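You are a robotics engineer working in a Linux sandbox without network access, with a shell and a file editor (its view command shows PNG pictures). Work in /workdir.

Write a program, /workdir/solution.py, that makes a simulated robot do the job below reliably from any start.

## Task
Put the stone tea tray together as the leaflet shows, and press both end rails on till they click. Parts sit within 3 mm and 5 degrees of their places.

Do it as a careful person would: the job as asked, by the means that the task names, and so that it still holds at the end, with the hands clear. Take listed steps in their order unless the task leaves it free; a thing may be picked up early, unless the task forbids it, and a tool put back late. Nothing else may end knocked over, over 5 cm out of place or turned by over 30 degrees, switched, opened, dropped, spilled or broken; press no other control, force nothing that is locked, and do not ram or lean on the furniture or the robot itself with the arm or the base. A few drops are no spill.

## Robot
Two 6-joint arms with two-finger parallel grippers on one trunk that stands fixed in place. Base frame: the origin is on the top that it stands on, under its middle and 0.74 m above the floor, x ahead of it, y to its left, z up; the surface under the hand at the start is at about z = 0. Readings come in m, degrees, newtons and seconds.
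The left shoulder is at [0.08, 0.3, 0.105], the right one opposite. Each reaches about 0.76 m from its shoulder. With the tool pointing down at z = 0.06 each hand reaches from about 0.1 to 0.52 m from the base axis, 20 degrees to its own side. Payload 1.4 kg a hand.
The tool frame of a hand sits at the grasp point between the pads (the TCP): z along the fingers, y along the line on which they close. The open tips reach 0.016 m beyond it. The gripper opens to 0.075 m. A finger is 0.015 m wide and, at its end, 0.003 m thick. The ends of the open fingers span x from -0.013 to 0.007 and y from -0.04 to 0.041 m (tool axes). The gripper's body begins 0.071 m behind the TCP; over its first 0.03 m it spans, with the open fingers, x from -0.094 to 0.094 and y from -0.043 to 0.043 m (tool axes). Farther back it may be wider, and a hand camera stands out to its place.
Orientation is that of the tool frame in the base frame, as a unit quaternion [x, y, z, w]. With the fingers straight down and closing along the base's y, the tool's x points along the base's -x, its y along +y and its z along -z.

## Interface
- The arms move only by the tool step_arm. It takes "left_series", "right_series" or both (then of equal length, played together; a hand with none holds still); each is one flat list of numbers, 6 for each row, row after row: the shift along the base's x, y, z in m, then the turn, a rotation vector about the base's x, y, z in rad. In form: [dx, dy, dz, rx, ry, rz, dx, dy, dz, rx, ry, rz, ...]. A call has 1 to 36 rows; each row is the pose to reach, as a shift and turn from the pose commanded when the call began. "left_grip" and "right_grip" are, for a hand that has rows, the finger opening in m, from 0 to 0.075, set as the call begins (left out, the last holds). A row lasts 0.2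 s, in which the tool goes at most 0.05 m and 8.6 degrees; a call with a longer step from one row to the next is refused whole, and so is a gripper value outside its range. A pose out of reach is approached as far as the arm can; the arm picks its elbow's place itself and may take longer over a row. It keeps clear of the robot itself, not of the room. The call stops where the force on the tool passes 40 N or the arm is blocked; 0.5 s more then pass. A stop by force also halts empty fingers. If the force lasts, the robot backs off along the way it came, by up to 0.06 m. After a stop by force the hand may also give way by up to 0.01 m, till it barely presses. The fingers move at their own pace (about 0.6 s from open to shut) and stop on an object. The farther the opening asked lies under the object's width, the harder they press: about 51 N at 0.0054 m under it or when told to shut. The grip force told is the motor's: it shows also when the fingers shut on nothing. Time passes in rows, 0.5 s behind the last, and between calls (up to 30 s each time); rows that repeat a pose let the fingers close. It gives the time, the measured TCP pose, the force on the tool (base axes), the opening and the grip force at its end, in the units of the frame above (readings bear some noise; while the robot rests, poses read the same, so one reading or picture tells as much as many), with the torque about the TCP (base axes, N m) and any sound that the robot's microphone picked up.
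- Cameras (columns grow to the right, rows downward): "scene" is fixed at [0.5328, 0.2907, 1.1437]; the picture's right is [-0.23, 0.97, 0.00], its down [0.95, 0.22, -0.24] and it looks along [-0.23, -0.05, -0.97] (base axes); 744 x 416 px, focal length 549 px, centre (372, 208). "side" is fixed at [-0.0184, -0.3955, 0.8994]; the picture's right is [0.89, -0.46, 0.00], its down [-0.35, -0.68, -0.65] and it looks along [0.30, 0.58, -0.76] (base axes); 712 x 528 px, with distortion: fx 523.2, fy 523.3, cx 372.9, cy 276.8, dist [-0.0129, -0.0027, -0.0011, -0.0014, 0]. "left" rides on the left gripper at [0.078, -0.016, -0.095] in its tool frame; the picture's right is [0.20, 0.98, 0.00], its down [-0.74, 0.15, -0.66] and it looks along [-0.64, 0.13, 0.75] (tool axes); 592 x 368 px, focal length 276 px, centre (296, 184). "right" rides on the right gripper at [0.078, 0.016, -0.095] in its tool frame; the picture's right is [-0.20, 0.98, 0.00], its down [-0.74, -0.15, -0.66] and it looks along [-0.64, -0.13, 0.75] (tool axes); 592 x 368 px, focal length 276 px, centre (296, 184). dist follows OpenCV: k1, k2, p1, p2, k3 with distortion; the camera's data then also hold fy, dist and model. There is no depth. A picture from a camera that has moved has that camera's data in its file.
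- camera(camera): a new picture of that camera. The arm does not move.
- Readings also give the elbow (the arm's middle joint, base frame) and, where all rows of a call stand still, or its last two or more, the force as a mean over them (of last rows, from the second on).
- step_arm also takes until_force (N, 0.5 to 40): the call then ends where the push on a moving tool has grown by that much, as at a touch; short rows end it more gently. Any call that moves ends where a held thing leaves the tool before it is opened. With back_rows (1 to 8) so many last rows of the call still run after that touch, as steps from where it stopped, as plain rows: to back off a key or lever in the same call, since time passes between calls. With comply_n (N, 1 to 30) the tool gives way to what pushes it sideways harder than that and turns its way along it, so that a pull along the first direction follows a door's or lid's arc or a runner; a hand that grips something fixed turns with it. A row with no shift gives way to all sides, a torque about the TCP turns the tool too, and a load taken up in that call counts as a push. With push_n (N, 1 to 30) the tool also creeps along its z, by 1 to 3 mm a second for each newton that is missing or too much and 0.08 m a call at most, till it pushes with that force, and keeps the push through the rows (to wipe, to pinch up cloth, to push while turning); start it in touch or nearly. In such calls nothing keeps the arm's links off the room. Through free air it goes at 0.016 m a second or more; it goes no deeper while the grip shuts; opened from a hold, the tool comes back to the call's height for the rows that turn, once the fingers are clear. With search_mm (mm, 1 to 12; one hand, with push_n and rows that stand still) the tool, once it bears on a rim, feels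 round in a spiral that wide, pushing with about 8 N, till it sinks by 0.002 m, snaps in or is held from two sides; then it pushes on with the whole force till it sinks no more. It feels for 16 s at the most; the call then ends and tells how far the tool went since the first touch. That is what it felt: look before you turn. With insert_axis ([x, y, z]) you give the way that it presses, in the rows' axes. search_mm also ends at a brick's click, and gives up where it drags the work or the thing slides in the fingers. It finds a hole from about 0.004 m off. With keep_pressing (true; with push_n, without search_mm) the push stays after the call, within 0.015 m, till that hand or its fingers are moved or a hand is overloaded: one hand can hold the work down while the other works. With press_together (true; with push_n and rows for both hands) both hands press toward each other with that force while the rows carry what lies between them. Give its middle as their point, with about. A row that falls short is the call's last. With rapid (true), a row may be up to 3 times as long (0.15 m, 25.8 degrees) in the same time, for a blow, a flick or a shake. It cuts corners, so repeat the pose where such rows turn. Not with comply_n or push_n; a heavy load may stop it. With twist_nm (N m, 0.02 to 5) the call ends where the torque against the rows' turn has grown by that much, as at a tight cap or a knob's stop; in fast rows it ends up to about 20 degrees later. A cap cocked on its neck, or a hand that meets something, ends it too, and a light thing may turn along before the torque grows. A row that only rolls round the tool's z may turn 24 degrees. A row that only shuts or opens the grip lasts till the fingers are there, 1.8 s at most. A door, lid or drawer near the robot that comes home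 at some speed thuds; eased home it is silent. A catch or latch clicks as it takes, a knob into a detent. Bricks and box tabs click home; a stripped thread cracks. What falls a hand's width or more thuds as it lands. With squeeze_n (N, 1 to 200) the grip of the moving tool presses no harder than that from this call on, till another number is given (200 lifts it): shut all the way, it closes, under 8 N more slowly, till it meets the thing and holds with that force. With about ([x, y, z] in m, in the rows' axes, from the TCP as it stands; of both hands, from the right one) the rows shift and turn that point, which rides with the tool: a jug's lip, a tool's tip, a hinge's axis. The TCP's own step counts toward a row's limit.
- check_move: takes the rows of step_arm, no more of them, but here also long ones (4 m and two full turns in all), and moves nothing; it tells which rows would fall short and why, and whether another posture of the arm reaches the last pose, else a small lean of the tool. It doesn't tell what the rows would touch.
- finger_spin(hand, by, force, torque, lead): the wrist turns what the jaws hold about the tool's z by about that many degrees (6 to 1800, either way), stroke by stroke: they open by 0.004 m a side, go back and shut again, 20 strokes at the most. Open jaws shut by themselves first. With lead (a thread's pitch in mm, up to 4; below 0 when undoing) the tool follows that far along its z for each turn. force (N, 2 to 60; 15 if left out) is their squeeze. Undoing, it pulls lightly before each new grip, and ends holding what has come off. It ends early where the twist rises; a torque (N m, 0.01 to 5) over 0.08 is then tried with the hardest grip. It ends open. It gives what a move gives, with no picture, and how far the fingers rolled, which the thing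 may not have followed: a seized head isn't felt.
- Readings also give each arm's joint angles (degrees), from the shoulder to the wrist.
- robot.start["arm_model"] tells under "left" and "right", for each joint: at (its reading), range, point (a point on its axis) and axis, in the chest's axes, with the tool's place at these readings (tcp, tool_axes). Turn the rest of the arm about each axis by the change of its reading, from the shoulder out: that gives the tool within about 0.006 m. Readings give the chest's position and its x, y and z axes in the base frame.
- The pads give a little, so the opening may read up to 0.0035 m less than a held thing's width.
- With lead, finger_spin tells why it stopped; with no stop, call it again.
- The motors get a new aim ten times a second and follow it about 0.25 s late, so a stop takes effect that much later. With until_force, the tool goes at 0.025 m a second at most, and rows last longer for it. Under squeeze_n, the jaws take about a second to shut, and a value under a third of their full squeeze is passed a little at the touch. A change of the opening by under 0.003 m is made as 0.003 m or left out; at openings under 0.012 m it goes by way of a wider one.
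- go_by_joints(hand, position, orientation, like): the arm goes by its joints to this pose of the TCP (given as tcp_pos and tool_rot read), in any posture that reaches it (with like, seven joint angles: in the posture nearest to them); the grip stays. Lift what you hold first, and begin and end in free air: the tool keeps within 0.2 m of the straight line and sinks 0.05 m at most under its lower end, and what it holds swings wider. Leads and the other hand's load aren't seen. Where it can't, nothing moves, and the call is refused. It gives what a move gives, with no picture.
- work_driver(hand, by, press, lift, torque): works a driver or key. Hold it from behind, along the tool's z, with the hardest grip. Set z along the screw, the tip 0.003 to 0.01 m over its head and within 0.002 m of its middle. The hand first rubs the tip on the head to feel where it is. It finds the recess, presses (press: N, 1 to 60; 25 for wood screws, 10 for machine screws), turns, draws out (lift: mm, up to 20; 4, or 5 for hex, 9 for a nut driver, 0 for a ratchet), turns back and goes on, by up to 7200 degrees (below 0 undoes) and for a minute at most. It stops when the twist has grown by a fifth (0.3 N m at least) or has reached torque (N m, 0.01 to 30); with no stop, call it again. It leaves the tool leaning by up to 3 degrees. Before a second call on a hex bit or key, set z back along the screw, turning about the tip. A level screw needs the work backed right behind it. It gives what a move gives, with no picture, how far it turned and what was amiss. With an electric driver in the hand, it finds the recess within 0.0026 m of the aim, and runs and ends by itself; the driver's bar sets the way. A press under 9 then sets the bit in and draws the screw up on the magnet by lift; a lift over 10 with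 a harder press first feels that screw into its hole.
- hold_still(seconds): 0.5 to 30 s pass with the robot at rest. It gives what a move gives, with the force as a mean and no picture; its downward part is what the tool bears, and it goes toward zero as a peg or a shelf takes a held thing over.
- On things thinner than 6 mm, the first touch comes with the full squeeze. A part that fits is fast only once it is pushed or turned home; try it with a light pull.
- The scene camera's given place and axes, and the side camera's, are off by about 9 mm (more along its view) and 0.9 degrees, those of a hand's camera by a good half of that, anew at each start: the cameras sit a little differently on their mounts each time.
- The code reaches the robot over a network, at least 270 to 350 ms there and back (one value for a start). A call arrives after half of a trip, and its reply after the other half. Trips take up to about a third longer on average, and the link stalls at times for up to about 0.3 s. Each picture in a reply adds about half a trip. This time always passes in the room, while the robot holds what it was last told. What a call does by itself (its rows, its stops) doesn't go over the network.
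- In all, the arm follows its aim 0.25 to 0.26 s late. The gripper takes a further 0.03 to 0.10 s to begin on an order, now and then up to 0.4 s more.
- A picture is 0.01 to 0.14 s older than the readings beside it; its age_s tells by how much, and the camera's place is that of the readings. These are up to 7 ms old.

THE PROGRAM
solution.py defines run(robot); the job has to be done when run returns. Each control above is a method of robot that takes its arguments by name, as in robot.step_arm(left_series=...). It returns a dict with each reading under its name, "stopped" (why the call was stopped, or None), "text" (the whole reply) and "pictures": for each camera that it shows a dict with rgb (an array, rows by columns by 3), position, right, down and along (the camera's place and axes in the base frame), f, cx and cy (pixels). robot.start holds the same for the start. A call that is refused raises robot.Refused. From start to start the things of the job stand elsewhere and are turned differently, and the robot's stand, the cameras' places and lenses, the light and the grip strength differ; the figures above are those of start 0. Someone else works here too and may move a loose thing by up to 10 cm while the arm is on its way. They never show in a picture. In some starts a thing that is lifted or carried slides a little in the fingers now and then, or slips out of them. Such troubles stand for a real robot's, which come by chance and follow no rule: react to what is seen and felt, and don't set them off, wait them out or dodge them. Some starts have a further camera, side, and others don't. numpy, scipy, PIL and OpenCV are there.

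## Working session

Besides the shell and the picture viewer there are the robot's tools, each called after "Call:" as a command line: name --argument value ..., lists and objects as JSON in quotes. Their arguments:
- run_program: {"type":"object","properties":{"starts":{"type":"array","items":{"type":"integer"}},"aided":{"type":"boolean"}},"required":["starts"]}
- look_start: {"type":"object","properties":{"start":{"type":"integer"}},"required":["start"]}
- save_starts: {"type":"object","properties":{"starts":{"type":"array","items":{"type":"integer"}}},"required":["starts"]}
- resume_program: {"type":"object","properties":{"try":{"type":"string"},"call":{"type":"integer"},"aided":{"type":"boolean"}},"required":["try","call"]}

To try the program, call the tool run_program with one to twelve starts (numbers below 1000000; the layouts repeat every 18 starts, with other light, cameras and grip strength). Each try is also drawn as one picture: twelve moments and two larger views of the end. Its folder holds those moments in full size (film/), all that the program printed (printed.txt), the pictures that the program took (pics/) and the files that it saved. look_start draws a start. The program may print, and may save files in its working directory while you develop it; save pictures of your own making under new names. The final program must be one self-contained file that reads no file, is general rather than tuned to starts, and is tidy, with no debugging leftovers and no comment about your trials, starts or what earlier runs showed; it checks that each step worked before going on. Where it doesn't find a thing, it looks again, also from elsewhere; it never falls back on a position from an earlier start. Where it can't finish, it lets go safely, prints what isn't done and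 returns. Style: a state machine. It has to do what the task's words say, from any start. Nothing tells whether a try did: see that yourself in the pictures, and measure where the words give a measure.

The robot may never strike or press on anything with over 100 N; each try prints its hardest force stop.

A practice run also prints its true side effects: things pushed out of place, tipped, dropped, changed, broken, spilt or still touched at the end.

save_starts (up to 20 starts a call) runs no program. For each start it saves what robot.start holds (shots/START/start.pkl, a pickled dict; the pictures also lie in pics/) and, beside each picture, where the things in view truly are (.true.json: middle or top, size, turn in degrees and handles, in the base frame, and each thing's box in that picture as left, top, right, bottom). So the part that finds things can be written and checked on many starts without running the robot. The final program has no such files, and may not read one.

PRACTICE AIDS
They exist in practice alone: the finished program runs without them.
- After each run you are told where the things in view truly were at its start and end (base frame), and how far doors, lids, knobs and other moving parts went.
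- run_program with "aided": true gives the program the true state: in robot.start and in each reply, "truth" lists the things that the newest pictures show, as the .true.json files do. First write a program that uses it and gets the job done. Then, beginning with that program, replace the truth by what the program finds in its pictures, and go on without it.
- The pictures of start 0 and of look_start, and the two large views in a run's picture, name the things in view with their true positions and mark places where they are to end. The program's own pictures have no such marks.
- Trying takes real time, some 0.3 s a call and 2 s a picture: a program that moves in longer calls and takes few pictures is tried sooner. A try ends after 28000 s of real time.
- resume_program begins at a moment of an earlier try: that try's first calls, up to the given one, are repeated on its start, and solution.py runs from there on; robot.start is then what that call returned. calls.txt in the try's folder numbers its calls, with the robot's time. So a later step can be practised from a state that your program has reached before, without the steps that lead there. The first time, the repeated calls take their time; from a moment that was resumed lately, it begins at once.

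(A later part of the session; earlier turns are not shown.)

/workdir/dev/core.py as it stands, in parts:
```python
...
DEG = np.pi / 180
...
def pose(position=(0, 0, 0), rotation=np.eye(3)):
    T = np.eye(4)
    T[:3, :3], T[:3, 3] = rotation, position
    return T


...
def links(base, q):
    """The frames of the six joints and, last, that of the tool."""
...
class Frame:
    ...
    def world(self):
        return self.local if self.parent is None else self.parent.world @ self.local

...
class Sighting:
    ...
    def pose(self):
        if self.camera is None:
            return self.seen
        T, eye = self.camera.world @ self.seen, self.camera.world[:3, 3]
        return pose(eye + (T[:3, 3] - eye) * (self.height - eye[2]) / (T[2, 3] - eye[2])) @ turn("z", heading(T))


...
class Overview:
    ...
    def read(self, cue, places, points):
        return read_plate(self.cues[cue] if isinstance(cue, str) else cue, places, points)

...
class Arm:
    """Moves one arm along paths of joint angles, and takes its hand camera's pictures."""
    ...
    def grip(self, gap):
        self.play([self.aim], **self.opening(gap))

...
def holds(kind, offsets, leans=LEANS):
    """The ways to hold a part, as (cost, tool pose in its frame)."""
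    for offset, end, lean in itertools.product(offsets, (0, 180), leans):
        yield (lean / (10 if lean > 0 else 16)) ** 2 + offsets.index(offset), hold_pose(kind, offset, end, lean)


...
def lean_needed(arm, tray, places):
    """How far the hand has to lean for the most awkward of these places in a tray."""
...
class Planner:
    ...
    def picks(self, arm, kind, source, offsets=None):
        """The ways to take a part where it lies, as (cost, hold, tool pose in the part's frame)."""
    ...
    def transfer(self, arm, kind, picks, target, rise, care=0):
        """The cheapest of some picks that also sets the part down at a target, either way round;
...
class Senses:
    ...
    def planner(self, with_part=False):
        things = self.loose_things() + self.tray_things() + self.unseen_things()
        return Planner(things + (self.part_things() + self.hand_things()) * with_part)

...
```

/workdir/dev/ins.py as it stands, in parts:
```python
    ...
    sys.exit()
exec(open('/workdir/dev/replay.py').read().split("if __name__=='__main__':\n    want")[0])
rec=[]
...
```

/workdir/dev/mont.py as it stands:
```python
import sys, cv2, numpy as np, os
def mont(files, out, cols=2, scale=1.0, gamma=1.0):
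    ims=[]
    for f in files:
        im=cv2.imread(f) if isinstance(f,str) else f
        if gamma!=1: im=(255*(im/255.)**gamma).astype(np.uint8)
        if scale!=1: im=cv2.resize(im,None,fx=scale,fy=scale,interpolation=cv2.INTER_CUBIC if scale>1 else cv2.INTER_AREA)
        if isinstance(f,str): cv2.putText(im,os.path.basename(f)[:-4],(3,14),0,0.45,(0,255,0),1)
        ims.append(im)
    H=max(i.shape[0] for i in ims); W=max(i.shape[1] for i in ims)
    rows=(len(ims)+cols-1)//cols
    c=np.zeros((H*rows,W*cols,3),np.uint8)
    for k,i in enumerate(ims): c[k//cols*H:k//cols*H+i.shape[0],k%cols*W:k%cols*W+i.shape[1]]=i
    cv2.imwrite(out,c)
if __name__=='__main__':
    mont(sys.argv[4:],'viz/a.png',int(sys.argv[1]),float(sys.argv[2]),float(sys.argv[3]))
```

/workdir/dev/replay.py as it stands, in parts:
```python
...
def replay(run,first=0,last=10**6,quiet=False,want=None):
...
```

```bash
cd /workdir; cat src/e_arm.py; grep -n "REFUSED" runs/038_start130/log.txt | head; ls runs/038_start130
```

```text
# ---------------------------------------------------------------- moving an arm

class Arm:
    """Moves one arm along paths of joint angles, and takes its hand camera's pictures."""
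    FRICTION = np.array([0.22, 0.6, 0.4, 0.2, 0.38, 0.2])
    SAG = np.array([0, 0.12, 0, 0, 0, 0])
    WIDE_OPEN = 0.075

    def __init__(self, robot, estimate, hand):
        self.robot, self.hand, self.base = robot, hand, arm_base(hand)
        self.reply = robot.start
        self.tool = Tool(estimate, hand, self.joints())
        self.camera = Frame(estimate, camera_mount(hand), spread(3, 3, 6, 0.35, 0.35, 0.35), self.tool)
        self.aim, self.aim_known, self.clicked = self.tool.q, False, False

    @property
    def gap(self):
        return self.reply[self.hand + "_finger_gap"]

    def joints(self):
        """The joint readings, with their rounding evened out by the reading of the TCP."""
        side, read = SIDE[self.hand], self.reply[self.hand + "_joint angles"]
        q = np.array([-side * read[0], read[1], read[3], read[4], side * (read[5] - 90), side * read[6]], float)
        frames = links(self.base, q)
        J = np.cross(frames[range(6), :3, JOINT_AXES], frames[6, :3, 3] - frames[:6, :3, 3]).T * DEG
        miss = self.reply[self.hand + "_tcp_pos"] - frames[6, :3, 3]
        return q + np.linalg.solve(J.T @ J + np.eye(6) / 600 ** 2, J.T @ miss)

    def note(self, reply, path):
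        """Takes in a reply, and works out from the commanded path where the backlash lies."""
        q, slack = self.tool.q, self.tool.slack
        self.reply = reply
        self.clicked |= any(sound in str(reply.get("heard")) for sound in ("click", "snap"))
        for aim in path:
            dragged = np.clip(q, aim + self.SAG - self.FRICTION, aim + self.SAG + self.FRICTION)
            q, slack = dragged, np.clip(slack + (dragged - q) / 0.14, -1, 1)
        reached = self.joints()
        self.tool.moved_to(reached, slack if np.abs(path[-1] - path[0]).max() > 3 else None)
        self.aim = path[-1]
        if reply["stopped"] or any("out of reach" in key for key in reply):
            self.aim, self.aim_known = reached, False

    def series(self, path):
        """The rows that lead through a path, counted from the commanded pose, also past half a turn."""
        start, rows = links(self.base, self.aim)[6], [np.zeros(6)]
        for T in (links(self.base, q)[6] for q in path):
            short = log(T @ inverse(start))[3:]
            ways = short, short * (1 - 2 * np.pi / max(np.linalg.norm(short), 1e-9))
            rows.append([*(T - start)[:3, 3], *min(ways, key=lambda way: np.linalg.norm(way - rows[-1][3:]))])
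        return {self.hand + "_series": np.ravel(rows[1:]).tolist()}

    def clears_itself(self, q):
        """Asks the robot whether the arm has room for a pose near its shoulder, and a little more."""
        if np.linalg.norm((links(self.base, q)[6] - self.base)[:2, 3]) > 0.21:
            return True
        path = np.linspace(self.aim, q + (0, -1, 1, 0, 0, 0), 9)[1:]
        return "body" not in self.robot.check_move(**self.series(path))["text"]

    def play(self, path, **options):
        """Commands one row for each set of joint angles; gives the reason of a stop, if any."""
        path = [q for a, b in zip([self.aim, *path], path) for q in steps(self.base, a, b, 0.044)]
        for first in range(0, len(path), 36):
            part = path[first:first + 36]
            reply = self.robot.step_arm(**self.series(part), **options)
            self.note(reply, [self.aim, *part])
            if reply["stopped"]:
                return reply["stopped"]
        return None

    def follow(self, path, **options):
        stopped = self.play(path, **options)
        if stopped:
            raise Setback(f"the {self.hand} arm was stopped: {stopped}")

    def drag(self, start, goal):
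        """The extra command that overcomes the friction of the joints that have to move."""
        return np.sign(goal - start) * self.FRICTION * (np.abs(goal - start) > 0.08)

    def landing(self, goal, drag):
        return [goal - self.SAG + share * drag for share in (1, 1, 0.5, 0)]

    def glide(self, goal, step=6 * MM, **options):
        """A short, exact move."""
        start = self.tool.q
        drag = self.drag(start, goal)
        goal = np.where(drag == 0, start, goal - self.tool.errors[2] * (np.sign(drag) - self.tool.slack))
        self.follow([*(steps(self.base, start, goal, step) - self.SAG + drag), *self.landing(goal, drag)], **options)

    def trace(self, goals):
        """Follows a fine path that turns often, making up for friction and backlash at each turn."""
        ways = np.diff([self.tool.q, *goals], axis=0).clip(-0.05, 0.05) / 0.05
        path = goals - self.SAG + ways * self.FRICTION - self.tool.errors[2] * (ways - self.tool.slack)
        self.follow([*path, goals[-1] - self.SAG])

    def insist(self, goal):
        """A slow move against a resistance: the command leads by as much as the joints lag."""
        lead = np.zeros(6)
        for aim in [*steps(self.base, self.tool.q, goal, 8 * MM), *[goal] * 8]:
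            command = (aim + lead).clip(JOINT_MIN, JOINT_MAX)
            self.follow([*steps(self.base, self.aim, command, 8 * MM), command])
            lead += 0.7 * (aim - self.tool.q)
            if stride(self.base, self.tool.q, goal, 6 * MM) < 1:
                return

    def press(self, forces):
        """Presses straight down, harder and harder, till a click is heard."""
        start, lead = self.tool.q, bracing(self.tool.frames)
        for force in forces:
            command = (start + force * lead + self.drag(start, start + lead)).clip(JOINT_MIN, JOINT_MAX)
            if self.clicked or self.play([*steps(self.base, self.aim, command, 6 * MM), command]):
                return

    def rub(self, goal, force):
        """Moves on to the goal while the fingertips press down."""
        start, lead = self.tool.q, force * bracing(self.tool.frames)
        path = steps(self.base, start, goal, 4 * MM) + lead + self.drag(start, goal)
        self.follow(list(np.clip([start + lead / 2, start + lead, *path, path[-1]], JOINT_MIN, JOINT_MAX)))

    def travel(self, corners, **options):
        """A long move through free air, by way of the given joint angles."""
        fine = densify([self.aim + self.SAG, *corners], 2.0)
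        way = np.cumsum([0] + [stride(self.base, a, b, 0.03) + 1e-6 for a, b in zip(fine, fine[1:])])
        count = int(way[-1]) + 4
        speed = np.minimum(np.minimum(np.arange(count) + 1, count - np.arange(count)), 3)
        marks = np.cumsum(speed) / speed.sum() * way[-1]
        path = np.column_stack([np.interp(marks, way, column) for column in fine.T]) - self.SAG
        self.follow([*path, *self.landing(fine[-1], self.drag(fine[max(-4, -len(fine))], fine[-1]))], **options)
        if not self.aim_known:
            self.fix_aim()

    def fix_aim(self):
        """Sets the commanded pose outright, since rows only count from it."""
        T = links(self.base, self.aim)[6]
        try:
            reply = self.robot.go_by_joints(hand=self.hand, position=T[:3, 3].tolist(),
                                            orientation=Rotation.from_matrix(T[:3, :3]).as_quat().tolist())
        except self.robot.Refused:
            return
        self.aim_known = True
        self.note(reply, [self.aim])

    def relax(self):
        """Takes away what the arm presses with."""
        self.follow([*steps(self.base, self.aim, self.tool.q - self.SAG, 0.012)])

    def opening(self, gap):
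        return {self.hand + "_grip": float(min(gap, self.WIDE_OPEN))}

    def grip(self, gap):
        self.play([self.aim], **self.opening(gap))

    def look(self):
        return View(self.robot.camera(camera=self.hand)["pictures"][self.hand], self.camera)

    def hide_fingers(self, view):
        to_camera = inverse(self.camera.local)
        view.hide(apply(to_camera, PALM * MM), 3)
        for solid, side in itertools.product(FINGER_SOLIDS, SIGNS):
            view.hide(apply(to_camera, (solid * MM + (0, self.gap / 2, 0)) * (1, side, 1)), 3)
        return view

    def hide_from(self, view):
        """Masks this arm in the picture of a fixed camera."""
        to_camera, cube = inverse(view.camera.world), np.array(list(itertools.product(SIGNS, repeat=3)))
        joints = [self.base[:3, 3] * (1, 1, 0), *self.tool.frames[1:5, :3, 3]]
        for a, b, radius in zip(joints, joints[1:], (0.03, 0.035, 0.045, 0.04)):
            view.hide(apply(to_camera, np.vstack([a + radius * cube, b + radius * cube])), 2)
        for box in (((-0.09, 0.015), (-0.065, 0.065), (-0.17, 0.016)), ((0, 0.11), (-0.035, 0.035), (-0.13, -0.08))):
            view.hide(apply(to_camera @ self.tool.world, list(itertools.product(*box))), 2)


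def stride(base, start, goal, step):
    """How many rows of this length a move between two sets of joint angles takes."""
    change = log(inverse(links(base, start)[6]) @ links(base, goal)[6])
    return max(np.linalg.norm(change[:3]), np.linalg.norm(change[3:]) * 0.31, np.abs(goal - start).max() * 0.004) / step


def steps(base, start, goal, step):
    return np.linspace(start, goal, 2 + int(stride(base, start, goal, step)))[1:]


def densify(corners, step):
    path = [corners[0]]
    for a, b in zip(corners, corners[1:]):
        path += list(np.linspace(a, b, 2 + int(np.abs(b - a).max() / step))[1:])
663:4853 3154 REFUSED step_arm row 1 steps farther than a row can; nothing moved
calls.txt
film
film.png
log.txt
pics
printed.txt
solution.py
study_1053.pkl
study_1646.pkl
study_1652.pkl
study_2246.pkl
study_2918.pkl
study_3506.pkl
study_3512.pkl
study_4231.pkl
study_4865.pkl
study_5547.pkl
study_6146.pkl
tape.pkl
```

```bash
cd /workdir; grep -v check_move runs/038_start130/log.txt | sed -n 1,5p | cut -c1-250; sed -n 640,668p runs/038_start130/log.txt | cut -c1-330; cat runs/038_start130/printed.txt | tail -50 | cut -c1-200; cat dev/dbg.py
```

```text
0 0 TAKE_STOCK
7 22     stone tray OK q0.90/0.9/302 [-6.  -0.7  2.6  0.2 -0.  -0.9] true-est [ 22.9 -13.    1.   -0.6]
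7 22    survey leaflet drip(362,360,4|123) pale(379,-430,152|118) pale(379,-44,176|118) pale(430,-337,2|117) pale(373,-179,1|117) pale(377,-132,176|117) bear(365,485,4|115) bear(300,556,18|114) dark(349,-226,175|91) dark(422,-277,0|89) end (124,135,8
7 22 CHOOSE
7 22 CALIBRATE
4221 2876 SETBACK the end rail had to be moved to make room for the fingers
4221 2876 TAKE_STOCK
4224 2890     stone tray OK q0.81/0.7/302 q0.81/0.7/302 q0.81/0.7/302 [ 0.  -0.   0.1  0.  -0.  -0. ] true-est [-2.9  3.   1.3  0.2]
4224 2890    survey leaflet end (151,128,81|88) end (227,186,92|71) rail(218,-59,89|108)
4224 2890 CHOOSE
4224 2890 TRACE_LOST
4227 2902     stone tray OK q0.91/0.9/200 [ 0.4  1.3  0.   0.1 -0.   0.2] true-est [-2.9  3.   1.2  0.2]
4229 2906     stone tray OK q0.95/0.9/94 [-0.2 -1.  -0.3 -0.1  0.  -0.1] true-est [-2.9  3.   1.3  0.2]
4231 2910     stone tray OK q0.95/0.9/110 [ 0.6  0.8  0.3  0.  -0.1  0.1] true-est [-2.9  3.   1.3  0.2]
4231 2910    recognise 0 0.40 [ -7. 111.  11. -27. -39. 108.] 3s true-est [ -40.6 -114.9  -97.2  -30.1]
4231 2910 CHOOSE
4231 2910 EXAMINE
4233 2917     end rail OK q0.92/1.0/85 [-0.7  0.3 -0.2  0.1  0.1 -0.1] true-est [ 2.3  1.8 -0.2 -0.1]
4233 2917 PLAN_MOVE
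4669 2917 NUDGE
4846 3133     end rail OK q0.76/-/50 q0.78/-/50 [ 0.6 -0.9  0.1  0.4 -0.1 -0.1] true-est [ 2.1  2.  -0.2 -0.1]
4847 3136       glide [ -1.5   0.8 -21.3] miss [-0.  -0.6 -0. ] dq [ 0.3 -0.2  5.2 -5.1 -0.1  0.1] err [-0.01  0.09 -0.23  0.34  0.05  0.08]
4848 3136     end rail OK q0.74/-/47 q0.75/-/47 [-0.1  0.8 -0.1  0.4  0.   0.1] true-est [ 2.1  1.8 -0.2 -0.1]
4849 3138       glide [-0.8  0.6 -9.6] miss [-0.6 -0.9  3.8] dq [ 0.1 -0.1  2.3 -2.4 -0.1 -0.1] err [-0.   -0.12 -0.66  0.93  0.08 -0.16]
4851 3148       glide [-0. -0. 40.] miss [-0.8 -1.1 -2.2] dq [-0.  -9.3  7.9 -4.7 -0.1 -0. ] err [ 0.04  0.18  0.13  0.17  0.08 -0.07]
4851 3148 SETBACK the end rail had to be moved to make room for the fingers
4851 3148 TAKE_STOCK
4853 3154    ! step_arm None right hand out of reach, approached as far as the arm can: row 3 (row 3: the arm would meet the other arm; short by 0.009 m and 0.0 degrees)
4853 3154 REFUSED step_arm row 1 steps farther than a row can; nothing moved
4853 3154 SETBACK row 1 steps farther than a row can; nothing moved
4853 3154 RECOVER
4853 3154 TAKE_STOCK
4858 3174     stone tray OK q0.81/0.7/302 q0.81/0.7/302 q0.81/0.7/302 [ 0.  -0.   0.1  0.  -0.  -0. ] true-est [-3.   3.   1.3  0.2]
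4858 3174    survey leaflet end (152,129,81|88) end (227,184,92|67) rail(218,-59,89|107)
Setback: the drip pan is not under the hand.
Setback: the drip pan lies 3 mm off its seat.
Setback: the end rail had to be moved to make room for the fingers.
Setback: the end rail had to be moved to make room for the fingers.
Setback: the end rail had to be moved to make room for the fingers.
Setback: the end rail had to be moved to make room for the fingers.
Setback: the end rail had to be moved to make room for the fingers.
Setback: the end rail had to be moved to make room for the fingers.
Setback: the end rail had to be moved to make room for the fingers.
Setback: row 1 steps farther than a row can; nothing moved.
Setback: the end rail had to be moved to make room for the fingers.
Setback: the end rail had to be moved to make room for the fingers.
Setback: the right arm can't reach there.
Setback: the right arm can't reach there.
Not done: end rail, end rail


# ======== development logging
import pickle, time, os, traceback
np.set_printoptions(precision=2, suppress=True, linewidth=220)
class Tape:
    def __init__(s, robot, save=True):
        s.r, s.start, s.Refused, s.n, s.t, s.truth = robot, robot.start, robot.Refused, 0, 0, None
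        s.f = open('tape.pkl', 'wb') if save else None; s.put(robot.start); s.out = open('log.txt', 'w') if save else sys.stdout
    def put(s, o):
        if s.f:
            o = dict(o)
            if 'pictures' in o: o['pictures'] = {c: dict(p, rgb=cv2.imencode('.png', p['rgb'])[1]) for c, p in o['pictures'].items()}
            pickle.dump(o, s.f); s.f.flush()
    def say(s, *a): s.out.write('%d %.0f ' % (s.n, s.t) + ' '.join(str(x) for x in a) + '\n'); s.out.flush()
    def __getattr__(s, name):
        def call(**k):
            try: o = getattr(s.r, name)(**k)
            except s.Refused as e:
                s.put({'refused': str(e), 'call': (name, k)}); s.say('REFUSED', name, str(e)[:300]); raise
            s.n += 1; s.t = o.get('time', s.t); s.put(dict(o, call=(name, k))); s.truth = o.get('truth') or s.truth
            odd = [l for l in o['text'].split('\n') if l and not any(l.startswith(p) for p in ('time', 'left_', 'right_', 'chest', 'left joints', 'right joints', 'truth'))]
            if name not in ("camera", "check_move") and (odd or o['stopped']): s.say('   !', name, o['stopped'], ' | '.join(odd)[:400])
            return o
        return call
import sys
U6 = np.array([1e3] * 3 + [1 / DEG] * 3)
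def true_pose(t):
    return shift(t['centre'][0], t['centre'][1], t['foot_top_z'][1]) @ turn('z', t['yaw'] + (90 if t['name'] in ('notched bearer', 'end rail') else 0))
class Logged(Assembly):
    STOP = None
    def vs_truth(s, frame, kind):
        ts = [t for t in s.robot.truth or [] if t['name'].split()[-1] == kind.name.split()[-1] and 'leaf' not in t['name'] and kind.name[:4] in t['name']]
        c = [true_pose(t) @ shift(z=-kind.shape.high[2]) for t in ts]
        if not c: return ''
        T = min(c, key=lambda T: np.linalg.norm(T[:3, 3] - frame.world[:3, 3])); e = log(inverse(frame.world) @ T @ (turn('z', 180) if T[:3, 0] @ frame.world[:3, 0] < 0 else np.eye(4)))
        t = min(ts, key=lambda t: np.linalg.norm(t['centre'] - frame.world[:3, 3]))
        return 'true-est %s' % (e * U6)[[0, 1, 2, 5]].round(1) + (' TILT %d' % t['tilt'] if t['tilt'] else '')
    def measure(s, view, frame, shape, doubts, *a, **k):
        before = inverse(view.camera.world) @ frame.world; global LAST; LAST = []
        m = super().measure(view, frame, shape, doubts, *a, **k); kind = TRAY if frame is s.tray else s.kind
        d = log(inverse(before) @ inverse(view.camera.world) @ frame.world) * U6
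        s.robot.say('   ', kind.name, 'OK' if m else 'FAIL', ' '.join('q%.2f/%s/%d' % (r.quality, '-' if r.ends is None else '%.1f' % r.ends, r.count) if r else 'none' for _, r in LAST), d.round(1), s.vs_truth(frame, kind))
        s.shown(view, LAST); return m
    def shown(s, view, ms): pass
    def survey(s):
        try: super().survey()
        finally: s.robot.say('   survey', 'leaflet' if s.leaflet else 'NO LEAFLET', *['%s(%d,%d,%d|%d)' % (t.kind.name[:4], *(t.pose[:2, 3] * 1e3), heading(t.pose), t.score * 100) for t in s.loose])
    def say_plan(s):
        p = s.plan
        s.robot.say('   plan', s.kind.name, p.arm.hand, 'cost %.1f' % p.cost, 'relay' * s.relayed, 'lean %.0f' % (np.arccos(min(1, -p.hold[2, 2])) / DEG), 'off %.0f' % abs(p.hold[0, 3] * 1e3), 'roll %.0f' % (np.linalg.norm(log(inverse(p.hold) @ p.pick)[3:]) / DEG), 'at', (s.part.world[:3, 3] * 1e3).round())
    def study(s, *a, **k):
        Study.owner = s; return super().study(*a, **k)
    def off_target(s, h):
        m = super().off_target(h)
        if sys._getframe(1).f_code.co_name in ('centre', 'inspect'): s.robot.say('   off', (m.mean(0) * 1e3).round(1), 'ends z', (m[:, 2] * 1e3).round(1))
        return m
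    def retry(s, state, reason):
        s.robot.say('SETBACK', reason); return super().retry(state, reason)
    def feel_in(s, a, b, c):
        r = super().feel_in(a, b, c); s.robot.say('      stroke', b.goal, 'h %.1f' % (Assembly.height_left(s) * 1e3), '' if r else 'STUCK'); return r
    def height_left(s):
        h = super().height_left(); a = s.plan.arm; s.robot.say('   height %.1f' % (h * 1e3), 'force', a.reply[a.hand + '_force']); return h
def _state(name):
    def f(s):
        s.robot.say(name.upper())
        if name == 'approach': s.say_plan()
        if s.STOP and s.STOP(s, name): return None
        return getattr(Assembly, name)(s)
    f.__name__ = name; return f
for _n in 'take_stock calibrate choose search trace_lost examine plan_move plan_righting carry draw_tray nudge approach grasp hand_over put_down set_aside align insert centre press inspect recover finish give_up'.split():
    if hasattr(Assembly, _n): setattr(Logged, _n, _state(_n))
_rec = Study.recognise
def _recognise(S, T, radius):
    s, kind = Study.owner, S.kind; t0 = time.process_time(); r = _rec(S, T, radius)
    s.robot.say('   recognise', *(('none', 0) if r[1] is None else ([k for k, _ in POSTURES[kind]].index(r[1]), '%.2f' % r[0], (log(r[2]) * U6).round(), '%.0fs' % (time.process_time() - t0), s.vs_truth(Fixed(r[2]), r[1]))))
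    if s.robot.f:
        ts = [t for t in s.robot.truth or [] if t['name'].split()[-1] == kind.name.split()[-1] and kind.name[:4] in t['name']]
        vs = [dict(img=v.rgb, hidden=np.packbits(v.hidden), explained=np.packbits(v.explained), f=v.focal, c=v.centre, cam=v.camera.world, grey=v.grey) for v in S.views]
        pickle.dump(dict(views=vs, kind=kind.name, T=T, width=radius, truth=ts, tray=s.tray.world, true_tray=[t for t in s.robot.truth or [] if t['name'] == 'stone tea tray'], seated=[(p.kind.name, p.seat) for p in s.seated], loose=[(t.kind.name, t.pose) for t in s.loose if t.camera is None], leaflet=s.leaflet and s.leaflet.pose), open('study_%d.pkl' % s.robot.n, 'wb'))
    return r
Study.recognise = _recognise
_vi = View.__init__
def _view(v, p, c): _vi(v, p, c); v.rgb = cv2.imencode('.png', p['rgb'])[1]
View.__init__ = _view
LAST = []
_run = Matcher.run
def _logged_run(m): r = _run(m); LAST.append((m, r)); del LAST[:-20]; return r
Matcher.run = _logged_run
_glide = Arm.glide
def _logged_glide(a, goal, *x, **k):
    q0, T = a.tool.q, a.tool.at(goal); T0 = a.tool.world
    try: _glide(a, goal, *x, **k)
    finally: a.robot.say('      glide', ((T[:3, 3] - T0[:3, 3]) * 1e3).round(1), 'miss', ((a.tool.world[:3, 3] - T[:3, 3]) * 1e3).round(1), 'dq', (goal - q0).round(1), 'err', a.tool.q - goal)
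Arm.glide = _logged_glide
_insist = Arm.insist
def _logged_insist(a, goal):
    follow = a.follow
    def f(path, **k):
        follow(path, **k); a.robot.say('      insist left', ((a.tool.at(goal) - a.tool.world)[:3, 3] * 1e3).round(1), 'lead', (a.aim - a.tool.q).round(1), 'q', a.tool.q.round(), a.reply[a.hand + '_force'], a.gap)
    a.follow = f
    try: _insist(a, goal)
    finally: del a.follow
Arm.insist = _logged_insist
_press = Arm.press
def _logged_press(a, forces):
    play, T = a.play, a.tool.world
    def f(path, **k):
        r = play(path, **k); a.robot.say('      press moved', ((a.tool.world - T)[:3, 3] * 1e3).round(1), 'lead', (a.aim - a.tool.q).round(1), 'q', a.tool.q.round(), a.reply[a.hand + '_force'], 'lean %.0f' % (np.arccos(min(1, -T[2, 2])) / DEG)); return r
    a.play = f
    try: _press(a, forces)
    finally: del a.play
Arm.press = _logged_press
def run(robot):
    tape = Tape(robot)
    try: Logged(tape).run()
    except Exception: tape.say(traceback.format_exc()); raise
```

```bash
cd /workdir; cat src/g_senses.py
```

```text
# ---------------------------------------------------------------- what is known of the table

Place = namedtuple("Place", "kind seat")
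Fixed = namedtuple("Fixed", "world")
RIM = np.array(list(itertools.product(range(-50, 51, 25), (-95, 95), [54]))) * MM
FREE = np.inf
STILL = spread()
NUDGED = spread(12, 6, yaw=4)


def sunk(T, shape):
    return apply(T, shape.corners)[:, 2].min() < -6 * MM


def same_place(A, B):
    """Whether two poses of a bar are about the same, either way round."""
    return (np.abs((inverse(A) @ B)[1, [0, 3]]) < (0.15, 9 * MM)).all() and apart(A, B) < 0.04


class Senses:
    """What is known of the table, and how pictures add to it."""

    def __init__(self, robot):
        self.robot, self.filter = robot, Filter()
        self.arms = [Arm(robot, self.filter, hand) for hand in SIDE]
        scene = picture_pose(robot.start["pictures"]["scene"])
        self.overhead = Frame(self.filter, scene, spread(7, 7, 12, 0.9, 0.9, 0.9))
        self.tray, self.part = (Frame(self.filter, np.eye(4), STILL) for _ in range(2))
        self.kind = self.leaflet = None
        self.tray_known = False
        self.loose, self.seated, self.refuted, self.bumps, self.greys = [], [], [], [], defaultdict(list)

    @property
    def holder(self):
        return next((arm for arm in self.arms if self.part.parent is arm.tool), None)

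    def tray_things(self):
        things = [(self.tray.world @ seat, kind) for kind, seat in self.seated]
        return [(self.tray.world, TRAY), *things] if self.tray_known else []

    def loose_things(self):
        things = [(thing.pose, thing.kind) for thing in self.loose]
        return things + ([(self.leaflet.pose @ turn("y", LEAFLET_LEAN), LEAFLET)] if self.leaflet else [])

    def part_things(self):
        return [(self.part.world, self.kind)] if self.kind else []

    def hand_things(self):
        return [(self.holder.tool.world, HAND)] if self.holder else []

    def unseen_things(self):
        """The blocks that rails may hide, and whatever has stopped the fingers."""
        blocks = [(level(thing.pose), BLOCK) for thing in self.loose if thing.kind is RAIL]
        return blocks + [(T, BUMP) for T in self.bumps]

    def planner(self, with_part=False):
        things = self.loose_things() + self.tray_things() + self.unseen_things()
        return Planner(things + (self.part_things() + self.hand_things()) * with_part)

    def over_tray(self, T):
        return (np.abs((inverse(self.tray.world) @ T)[:2, 3]) < TRAY.shape.high[:2]).all()

    def missing(self, kind):
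        """How many parts of a kind are neither seated nor being worked on."""
        taken = [place.kind.name for place in self.seated] + [self.kind and self.kind.name]
        return len(kind.seats) - taken.count(kind.name)

    def adopt(self, frame, sighting):
        """Sets a frame to a sighting, tied to the camera that made it."""
        rest = spread(z=2, roll=3, pitch=0.7) if sighting.kind is RAIL else spread(z=0.5, roll=0.15, pitch=0.15)
        if sighting.camera is None:
            frame.reset(sighting.pose, rest + spread(4, 4, yaw=2))
            return
        frame.reset(sighting.pose, rest + spread(150, 150, yaw=20))
        x, y, z = (inverse(frame.world) @ sighting.camera.world)[:3, 3]
        rows = np.array([[1, 0, -x / z, 0, 0, 0], [0, 1, -y / z, 0, 0, 0], [0, 0, 0, 0, 0, 1]])
        self.filter.update(rows / [[5 * MM], [3.5 * MM], [1.5 * DEG]] @ frame.against(sighting.camera), np.zeros(3))

    def match(self, view, frame, shape, doubts, blockers, on_table, good):
        """Matches a shape in a view. Each doubt is a way in which the thing may have moved; it is
        tried while the match is not good, and the more freedom it gives, the more it has to explain."""
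        J, predicted = frame.against(view.camera), inverse(view.camera.world) @ frame.world
        best = believed = None
        for doubt in doubts:
            if merit(best) < good:
                cov = J @ self.filter.cov @ J.T + covariance(doubt)
                match = Matcher(view, shape, predicted, cov, blockers, on_table).run()
                needed = max(0.45, merit(best)) + 0.03 * np.linalg.matrix_rank(covariance(doubt))
                convincing = merit(match) > needed and not sunk(view.camera.world @ match.pose, shape)
                if convincing or match and doubt is doubts[0]:
                    best, believed = match, doubt
        return best, believed

    def measure(self, view, frame, shape, doubts, blockers, on_table=True, enough=0.55, good=0.9, news=True):
        """Takes a match in, if it is good enough. A view that is no news counts only if it shows a move."""
        match, believed = self.match(view, frame, shape, doubts, blockers, on_table, good)
        if merit(match) < enough:
            return None
        if news or believed is not doubts[0]:
            frame.loosen(believed)
            self.filter.update(match.rows @ frame.against(view.camera), match.residual)
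        return match

    def look(self, arm):
        """A picture from the hand; open fingers in it tell how the camera sits on the gripper."""
        view = arm.look()
        if arm.gap > 0.07:
            J = adjoint(inverse(arm.tool.world)) @ (arm.tool.jacobian() - arm.camera.jacobian())
            match = Matcher(view, finger_shape(arm.gap), inverse(arm.camera.local), J @ self.filter.cov @ J.T).run()
            if match and match.quality > 0.45 and self.filter.surprise(match.rows @ J / 2, match.residual / 2) < 16:
                self.filter.update(match.rows @ J / 2, match.residual / 2)
        return arm.hide_fingers(view)

    def hide_leaflet(self, view):
        """Masks the leaflet, whose drawings look like the parts."""
        if self.leaflet:
            face = list(itertools.product([0], np.linspace(-0.21, 0.21, 9), np.linspace(0.01, 0.33, 7)))
            view.hide(apply(inverse(view.camera.world) @ self.leaflet.pose @ turn("y", LEAFLET_LEAN), face), 2)
        return view

    def look_from_above(self):
        view = View(self.robot.camera(camera="scene")["pictures"]["scene"], self.overhead)
        for arm in self.arms:
            arm.hide_from(view)
        return view

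    def see_tray(self, view, doubts=(STILL, spread(4, 4, yaw=1.5), spread(35, 35, yaw=8))):
        blockers = self.tray_things()[1:] + self.part_things() + self.loose_things()[len(self.loose):]
        match = self.measure(view, self.tray, TRAY.shape, doubts, blockers, enough=0.5, good=0.85)
        if match:
            self.greys[view.camera] += list(view.colours_at(apply(self.tray.world, RIM)))
        return match

    def see_part(self, view, doubts, **limits):
        on_table = self.part.parent is None and not self.over_tray(self.part.world)
        return self.measure(view, self.part, self.kind.shape, doubts, self.tray_things(), on_table, **limits)

    def see_close(self, view):
        """Looks at a part that the fingers hide some of; it takes a clear match to believe in a move."""
        return (self.see_part(view, (STILL, spread(8, 3, yaw=2)), enough=0.66, good=0.8)
                or self.see_part(view, [STILL], enough=0.38))

    def see_held(self, view, news):
        """Looks whether the part has slid or swivelled between the fingers."""
        pads = adjoint(pose(apply(inverse(self.part.local), (0, 0, 13 * MM))))
        slides = (STILL, pads * spread(1, 0, 1, 0, 0.5), pads * spread(3, 0, 3, 0, 3), pads * spread(8, 0, 4, 0, 10))
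        return self.see_part(view, slides, enough=0.45, good=0.75, news=news)

    def see_neighbours(self, view, T, distance):
        """Puts right where the loose things near a pose lie."""
        for number, thing in enumerate(self.loose):
            if apart(thing.pose, T) < distance:
                predicted, cov = inverse(view.camera.world) @ thing.pose, covariance(spread(5, 3, 1, 0.5, 0.5, 1.5))
                match = Matcher(view, thing.kind.shape, predicted, cov, self.tray_things()).run()
                if merit(match) > 0.75 and match.ends:
                    self.loose[number] = Sighting(thing.kind, view.camera.world @ match.pose, thing.score)

    def keep(self, view, T):
        """Readies a view of the place round a pose for a later study, by fixing its camera where it is now."""
        self.see_tray(view)
        self.see_neighbours(view, T, 0.3)
        view.grey = np.median(self.greys[view.camera] or [view.grey], axis=0)
        view.camera = Fixed(view.camera.world)
        return view

    def is_refuted(self, T):
        return any(same_place(T, other) for other in self.refuted)

    def find_tray(self, view):
        for sighting in Overview(view).find([TRAY], 0.3, {TRAY: 1}):
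            before = self.tray.world
            self.adopt(self.tray, sighting)
            if self.tray.world[:3, 0] @ before[:3, 0] < 0:
                self.tray.move(turn("z", 180))
            self.tray_known = self.see_tray(view, [STILL]) is not None

    def find_loose(self, overview):
        """The things in an overview that are not known yet."""
        for T, kind in self.tray_things()[:1] + self.loose_things()[:len(self.loose)]:
            overview.claim(T, kind.shape.low, kind.shape.high, 3 * MM)
        wanted = {BLOCK: 2, **{kind: self.missing(kind) for kind in LEAFLET_STEPS}}
        counts = {kind: count and count + len(self.refuted) - sum(thing.kind is kind for thing in self.loose)
                  for kind, count in wanted.items()}
        groups = (([PAN], 0.5), ([BEARER, PALE_SLAT], 0.45), ([RAIL, DARK_SLAT], 0.35), ([BLOCK], 0.7))
        return [thing for kinds, limit in groups
                for thing in overview.find([kind for kind in kinds if counts[kind] > 0], limit, counts)]

    def survey(self):
        """Finds the tray and all that lies about in a picture of the scene camera."""
        view = self.look_from_above()
        if not (self.tray_known and self.see_tray(view)):
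            self.tray_known = False
            self.find_tray(view)
        overview, self.loose = Overview(view), []
        self.leaflet = overview.find_leaflet() or self.leaflet
        self.loose = self.find_loose(overview)
```

```bash
cd /workdir; grep -n "PLAN_MOVE\|NUDGE\|   plan\|DRAW_TRAY\|survey\|SETBACK" runs/038_start130/log.txt | cut -c1-260 | head -70; cat /tmp/last.py; cat /tmp/ed.py
```

```text
3:7 22    survey leaflet drip(362,360,4|123) pale(379,-430,152|118) pale(379,-44,176|118) pale(430,-337,2|117) pale(373,-179,1|117) pale(377,-132,176|117) bear(365,485,4|115) bear(300,556,18|114) dark(349,-226,175|91) dark(422,-277,0|89) end (124,135,83|88) en
25:45 151 PLAN_MOVE
26:45 151 DRAW_TRAY
44:67 192    survey leaflet drip(392,340,4|119) pale(396,-452,151|118) pale(450,-359,1|118) pale(401,-64,175|118) pale(397,-150,175|118) pale(392,-199,0|117) bear(395,465,3|115) bear(331,535,18|114) dark(366,-246,174|91) end (151,122,82|88) dark(442,-298,-1|87
48:70 204 PLAN_MOVE
49:70 204 DRAW_TRAY
50:70 204 PLAN_MOVE
51:70 204 DRAW_TRAY
52:70 204 PLAN_MOVE
53:70 204 DRAW_TRAY
54:70 204 PLAN_MOVE
56:70 204    plan drip pan left cost 0.5  lean 0 off 0 roll 0 at [390. 343.   0.]
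59:72 208 SETBACK the drip pan is not under the hand
64:77 222    survey leaflet drip(444,321,1|123) pale(395,-451,151|118) pale(451,-358,1|118) pale(397,-150,175|118) pale(392,-199,0|118) pale(402,-64,175|118) bear(399,465,3|115) bear(336,537,17|114) dark(370,-245,174|91) dark(442,-298,-1|89) end (151,122,81|87
68:80 233 PLAN_MOVE
70:80 233    plan drip pan left cost 0.5  lean 0 off 0 roll 0 at [442. 322.   0.]
120:115 292 SETBACK the drip pan lies 3 mm off its seat
121:115 292 PLAN_MOVE
123:115 292    plan drip pan left cost 0.5  lean 0 off 0 roll 0 at [409. 107.   8.]
154:138 335    survey leaflet pale(396,-450,151|118) pale(402,-63,176|118) pale(452,-357,1|118) pale(398,-150,175|118) pale(391,-198,0|117) bear(394,465,3|115) bear(334,536,18|114) dark(370,-245,174|91) dark(445,-297,0|88) end (151,122,82|86) end (228,183,92|6
158:140 343 PLAN_MOVE
160:140 343    plan bearer left cost 2.0  lean 10 off 35 roll 0 at [335. 538.  -0.]
187:162 398 PLAN_MOVE
189:162 398    plan bearer left cost 0.2  lean 0 off 38 roll 0 at [398. 466.  -0.]
216:184 454 PLAN_MOVE
218:184 454    plan pale slat left cost 4.0  lean 8 off 2 roll 6 at [401. -64.  -0.]
249:213 525 PLAN_MOVE
251:213 525    plan pale slat right cost 0.5 relay lean 0 off 0 roll 0 at [ 396. -152.    0.]
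266:229 559 PLAN_MOVE
268:229 559    plan pale slat left cost 0.7  lean 0 off 0 roll 0 at [ 141. -102.    0.]
295:257 648 PLAN_MOVE
297:257 648    plan pale slat right cost 0.9 relay lean 0 off 0 roll 0 at [ 390. -200.    0.]
312:273 680 PLAN_MOVE
314:273 680    plan pale slat left cost 0.7  lean 0 off 0 roll 0 at [141. -76.   0.]
341:300 767 PLAN_MOVE
343:300 767    plan pale slat right cost 0.8 relay lean 0 off 0 roll 0 at [ 447. -360.   -0.]
356:314 797 PLAN_MOVE
358:314 797    plan pale slat left cost 0.7  lean 0 off 0 roll 0 at [140. -76.  -0.]
385:341 883 PLAN_MOVE
387:341 883    plan pale slat right cost 0.6 relay lean 0 off 0 roll 0 at [ 393. -453.    0.]
402:358 917 PLAN_MOVE
404:358 917    plan pale slat left cost 0.6  lean 0 off 0 roll 0 at [ 140. -101.    0.]
431:386 1002 PLAN_MOVE
433:386 1002    plan dark slat right cost 0.8 relay lean 0 off 0 roll 0 at [ 364. -249.   -1.]
446:400 1033 PLAN_MOVE
448:400 1033    plan dark slat left cost 2.9  lean 8 off 2 roll 0 at [ 140. -100.   -0.]
477:430 1124 PLAN_MOVE
479:430 1124    plan dark slat right cost 0.8 relay lean 0 off 0 roll 0 at [ 441. -301.   -0.]
494:446 1157 PLAN_MOVE
496:446 1157    plan dark slat left cost 0.6  lean 0 off 0 roll 0 at [140. -76.  -0.]
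525:473 1226 PLAN_MOVE
526:872 1226 NUDGE
532:1043 1441 SETBACK the end rail had to be moved to make room for the fingers
535:1046 1454    survey leaflet end (150,120,81|88) end (227,188,92|69) rail(216,-58,89|108)
545:1055 1487 PLAN_MOVE
546:1455 1487 NUDGE
552:1636 1704 SETBACK the end rail had to be moved to make room for the fingers
555:1639 1718    survey leaflet end (151,124,82|89) end (227,185,92|69) rail(217,-59,90|109)
569:1652 1761 PLAN_MOVE
570:2061 1761 NUDGE
576:2235 1988 SETBACK the end rail had to be moved to make room for the fingers
579:2239 2005    survey leaflet end (150,128,82|89) end (226,185,92|68) rail(217,-55,90|113)
589:2248 2034 PLAN_MOVE
590:2727 2034 NUDGE
596:2908 2280 SETBACK the end rail had to be moved to make room for the fingers
599:2911 2294    survey leaflet end (151,126,81|89) end (227,185,92|71) rail(217,-57,90|108)
609:2920 2327 PLAN_MOVE
610:3310 2327 NUDGE
616:3496 2548 SETBACK the end rail had to be moved to make room for the fingers
619:3499 2562    survey leaflet end (151,127,81|89) end (227,186,92|71) rail(217,-60,90|107)
class Last(Logged):
    def __init__(s, robot):
        super().__init__(robot); s.seated, s.todo = s.todo[:-1], s.todo[-1:]; s.lost = shift(0.35, 0.2, 0.1)
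def run(robot):
    tape = Tape(robot)
    try: Last(tape).run()
    except Exception: tape.say(traceback.format_exc()); raise
Logged.STOP = staticmethod(lambda s, name: s.setbacks > 6)
def _p(f): return '/workdir/src/'+(f if f.endswith('.py') else f+'.py')
def sub(f,a,b,c=1):
    s=open(_p(f)).read(); assert a in s,(f,a); open(_p(f),'w').write(s.replace(a,b,c))
def between(f,a,b,new):
    s=open(_p(f)).read(); i=s.index(a); j=s.index(b,i) if b else len(s); open(_p(f),'w').write(s[:i]+new+s[j:])
```

View /workdir/runs/038_start130/film.png

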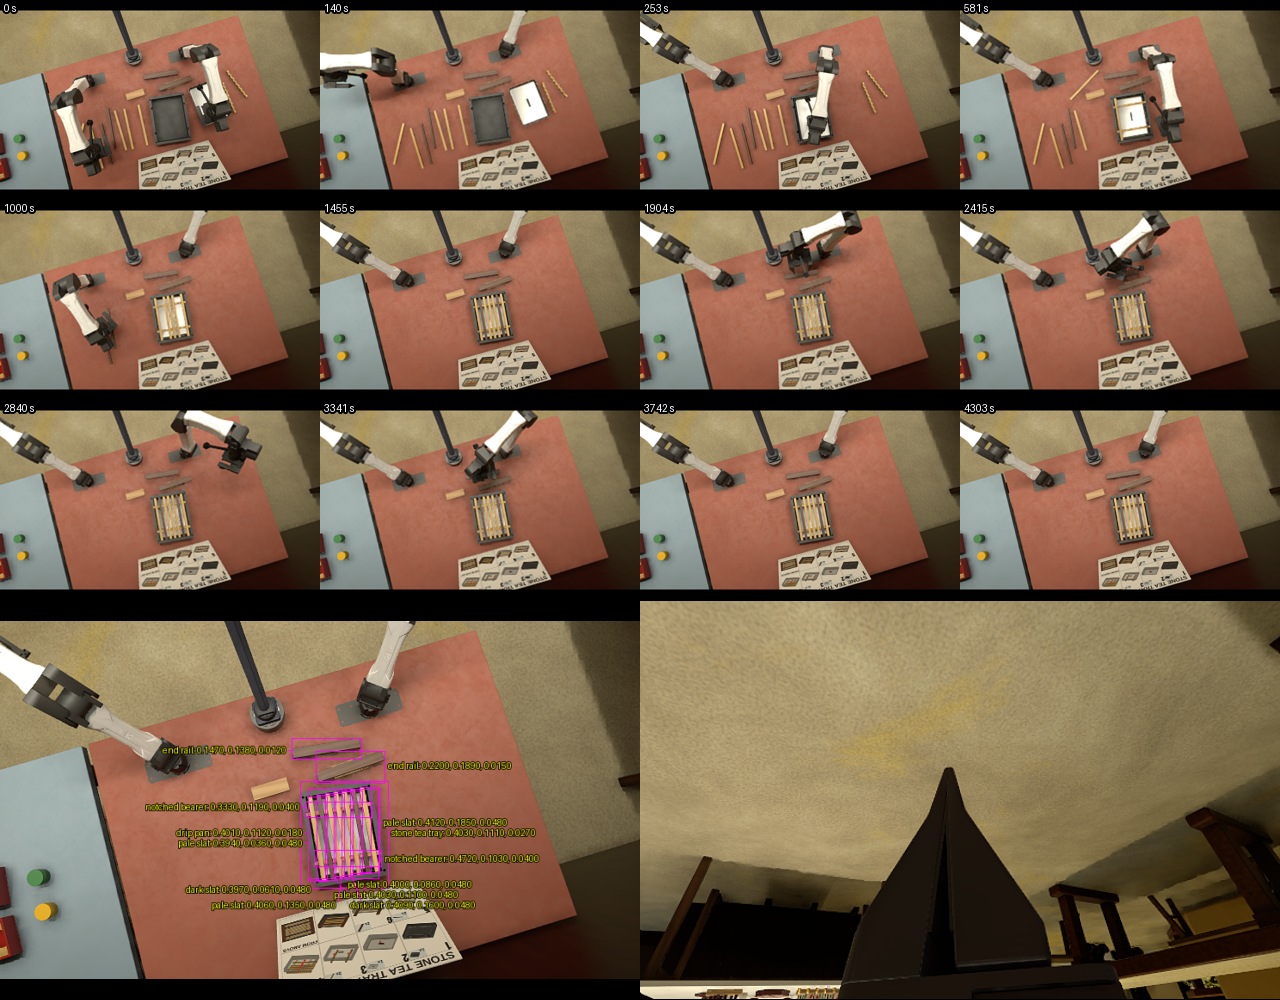

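```bash
cd /workdir; cat dev/replay.py; cat dev/build.sh; sed -n 520,535p runs/038_start130/log.txt | cut -c1-250
```

```text
"""replay.py RUN [first last]: replays a tape through the present code; draws the matches of calls first..last"""
import sys,os; sys.path.insert(0,'/workdir/dev')
src=open(f'/workdir/runs/{sys.argv[1]}/solution.py').read()
if os.environ.get('NEW'): src=open('/workdir/dev/core.py').read()+src[src.index('# ======== development'):]
exec(compile(src,'core','exec'))
from mont import mont
def tape(run):
    f=open(f'/workdir/runs/{run}/tape.pkl','rb')
    while True:
        try: o=pickle.load(f)
        except EOFError: return
        for p in o.get('pictures',{}).values(): p['rgb']=cv2.imdecode(p['rgb'],1)
        yield o
class End(Exception): pass
class Player:
    class Refused(Exception): pass
    def __init__(s,run,last): s.g=tape(run); s.start=next(s.g); s.n=0; s.last=last
    def __getattr__(s,name):
        def call(**k):
            o=next(s.g,None); s.n+=1
            if o is None or s.n>s.last: raise End()
            if o['call'][0]!=name or o['call'][1].get('camera')!=k.get('camera'): print('DIVERGED',s.n,name,o['call'][0]); raise End()
            if 'refused' in o: raise s.Refused(o['refused'])
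            return o
        return call
def draw(view,ms,scale=1,gamma=.65):
    im=(255*(view.image[...,::-1].clip(0,255)/255.)**gamma).astype('u1'); im[view.hidden>0,0]=110
    im=cv2.resize(im,None,fx=scale,fy=scale,interpolation=cv2.INTER_CUBIC)
    for m in ms:
        if not hasattr(m,'detail'): continue
        ch,px,n,found,miss,ag,J=m.detail
        for p,a in zip(px+n*(found-miss)[:,None],ag): cv2.circle(im,tuple(((p+.5)*scale-.5).round().astype(int).tolist()),1,(0,255,0) if a>.3 else (0,0,255),-1)
    return im
def replay(run,first=0,last=10**6,quiet=False,want=None):
    shots={}
    class Shown(globals().get('Dropping',Logged)):
        def shown(s,view,ms):
            if s.robot.n>=first and (want is None or s.robot.n in want): shots.setdefault(s.robot.n,[view,[]])[1].append(max(ms,key=lambda e:merit(e[1]))[0])
    t=Tape(Player(run,last),False); say=t.say; t.say=lambda *a: (t.n>=first and not quiet) and say(*a); A=Shown(t)
    try: A.run()
    except End: pass
    return A,shots
if __name__=='__main__':
    want=[int(x) for x in sys.argv[2].split(',')] if ',' in sys.argv[2] else None
    a,b=(min(want),max(want)) if want else map(int,sys.argv[2:4])
    A,shots=replay(sys.argv[1],a,b,bool(want),want); ims=[]
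    for n,(v,ms) in list(shots.items())[:9]:
        im=draw(v,ms,1 if len(shots)>2 else 1.5); cv2.putText(im,str(n),(3,14),0,.5,(0,255,255),1); ims.append(im)
    if ims: mont(ims,'/workdir/viz/a.png',3 if len(ims)>4 else 2)
#!/bin/bash
cd /workdir; cat src/*.py | sed 's/^\(        \)return Match(rows, vectors.T/\1self.detail = (chosen, pixels, normals, found, miss, agrees, J); return Match(rows, vectors.T/' > dev/core.py
if [ "$1" = final ]; then cat src/*.py > solution.py; elif [ -n "$1" ]; then cat dev/core.py "$@" > solution.py; fi
471 1222     dark slat OK q0.92/0.9/95 [-0.5  0.3 -0.1  0.  -0.1  0.2] true-est [ 3.6 -2.2  0.6  0.1]
471 1222    off [ 0.4 -0.3 -0.1] ends z [-0.2 -0. ]
471 1222 CHOOSE
471 1222 EXAMINE
473 1226     end rail OK q0.96/1.0/88 [-1.   2.7 -1.8 -0.4  0.  -0.2] true-est [ 0.9  3.1 -0.3 -0.2]
473 1226 PLAN_MOVE
872 1226 NUDGE
1038 1426     end rail OK q0.75/-/50 q0.74/-/50 [-0.2  0.1 -0.2  0.2  0.2  0. ] true-est [ 0.9  3.1 -0.3 -0.2]
1039 1429       glide [ -2.    0.1 -18.5] miss [-0.2 -1.  -1.7] dq [ 0.3 -0.7  5.3 -5.1  0.   0.2] err [ 0.02 -0.04  0.47 -0.23 -0.06 -0.04]
1040 1429     end rail OK q0.74/-/47 q0.77/-/46 [ 0.1 -0.4 -0.2 -0.1 -0.  -0.1] true-est [ 0.8  3.1 -0.2 -0.2]
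1041 1432       glide [ 0.6  1.  -8. ] miss [-0.3 -0.2  2.7] dq [-0.1  0.2  1.4 -1.9  0.1 -0. ] err [ 0.05 -0.19 -0.28  0.41 -0.06  0.01]
1043 1441       glide [-0. -0. 40.] miss [ 0.3 -1.1  0.4] dq [-0.1 -2.9 -4.   3.9 -0.   0. ] err [-0.08 -0.15  0.11  0.16  0.06 -0.02]
1043 1441 SETBACK the end rail had to be moved to make room for the fingers
1043 1441 TAKE_STOCK
1046 1454     stone tray OK q0.81/0.7/302 q0.81/0.7/302 q0.81/0.7/302 [ 0.   0.2  0.4  0.  -0.   0. ] true-est [-2.7  2.6  1.3  0.3]
1046 1454    survey leaflet end (150,120,81|88) end (227,188,92|69) rail(216,-58,89|108)
```

```bash
cd /workdir; cat > /tmp/p130.py <<'EOF'
import sys; sys.argv=['x','038_start130']
exec(open('/workdir/dev/replay.py').read().split("if __name__")[0])
A,_=replay('038_start130',473,473,True)
calls=[0]
def ci(a,q):
    calls[0]+= np.linalg.norm((links(a.base, q)[6] - a.base)[:2, 3]) <= 0.21; return True
Arm.clears_itself=ci
P=A.planner(); print(A.kind.name, A.part.world[:3,3], [ (t.kind.name,t.pose[:3,3].round(3)) for t in A.loose])
for arm in A.arms:
    pk=P.picks(arm,A.kind,A.part.world); print(arm.hand,len(pk),calls)
    for c,h,p in pk[:12]: print('  %.1f'%c,'lean %.0f'%(np.arccos(min(1,-h[2,2]))/DEG),'off %.0f'%(h[0,3]*1e3))
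    for pl in A.todo:
        t=P.transfer(arm,A.kind,pk,A.tray.world@pl.seat,A.kind.fit.entry+0.01,1); print('  seat',(A.tray.world@pl.seat)[:3,3].round(3),t.cost)
        allh=[(c,h,h) for c,h in holds(A.kind,A.kind.grip.offsets)]
        print('     any hold',P.transfer(arm,A.kind,allh,A.tray.world@pl.seat,A.kind.fit.entry,0).cost)
print(lean_needed(A.fitter,A.tray.world,A.todo))
EOF
time python3 /tmp/p130.py; grep -n "RAIL = \|^RAIL\|Grip(" src/b_shapes.py | cut -c1-200
```

```text
Setback: the drip pan is not under the hand.
Setback: the drip pan lies 3 mm off its seat.
end rail [0.15 0.12 0.01] [('end rail', array([0.23, 0.18, 0.01])), ('rail block', array([ 0.22, -0.06,  0.  ]))]
left 37 [np.int64(23)]
  0.1 lean 0 off 45
  0.4 lean 10 off 42
  0.7 lean 8 off 47
  1.1 lean 0 off 70
  1.5 lean 10 off 67
  1.6 lean 20 off 40
  1.7 lean 8 off 72
  2.0 lean 0 off -45
  2.4 lean 10 off -48
  2.6 lean 20 off 65
  2.7 lean 16 off 49
  2.7 lean 8 off -43
  seat [0.52 0.09 0.05] inf
     any hold 4.375016518150482
  seat [0.29 0.12 0.05] 0.444152572326166
     any hold 0.3775747241147289
right 18 [np.int64(23)]
  0.0 lean 0 off -45
  0.6 lean 8 off -47
  1.0 lean 0 off -70
  1.5 lean 10 off -67
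  1.6 lean 8 off -72
  2.6 lean 16 off -49
  2.6 lean 8 off 43
  3.6 lean 16 off -74
  4.6 lean 16 off 41
  5.6 lean 16 off 66
  5.8 lean 24 off -52
  6.8 lean 24 off -77
  seat [0.52 0.09 0.05] inf
     any hold inf
  seat [0.29 0.12 0.05] 1.4753134962004935
     any hold 0.8324716363311367
90
188:RAIL_FIT = Fit(11 * MM, 1.5 * MM, 0.4 * MM, (Stroke(0, (11.5, 18, -1.3)),
192:BEARER_GRIP = Grip((37.5 * MM,), 4 * MM, 12 * MM, (-37.5 * MM, 62.5 * MM, -62.5 * MM))
193:SLAT_GRIP = Grip((0,), 3.5 * MM, 13 * MM, (45 * MM, -45 * MM, 95 * MM, -95 * MM))
194:RAIL_GRIP = Grip((45 * MM, 70 * MM, -45 * MM, -70 * MM), 4 * MM, 30 * MM)
202:            grip=Grip((0, 40 * MM, -40 * MM), 40 * MM, 14 * MM))
205:PAN = Kind("drip pan", pan_shape(), None, 0, Grip((0,), 6 * MM, 8 * MM), PAN_FIT, [shift(z=8.3 * MM)])
210:RAIL = Kind("end rail", bar_shape(204, 30, 12, 0.35, RED, -1), "dark", 13 * MM, RAIL_GRIP, RAIL_FIT, crosswise(120, 54))
218:    grip = Grip(kind.grip.offsets + kind.grip.spare, max(3 * MM, height - 12 * MM), width)
real	0m23.051s
user	0m33.719s
sys	0m0.305s
```

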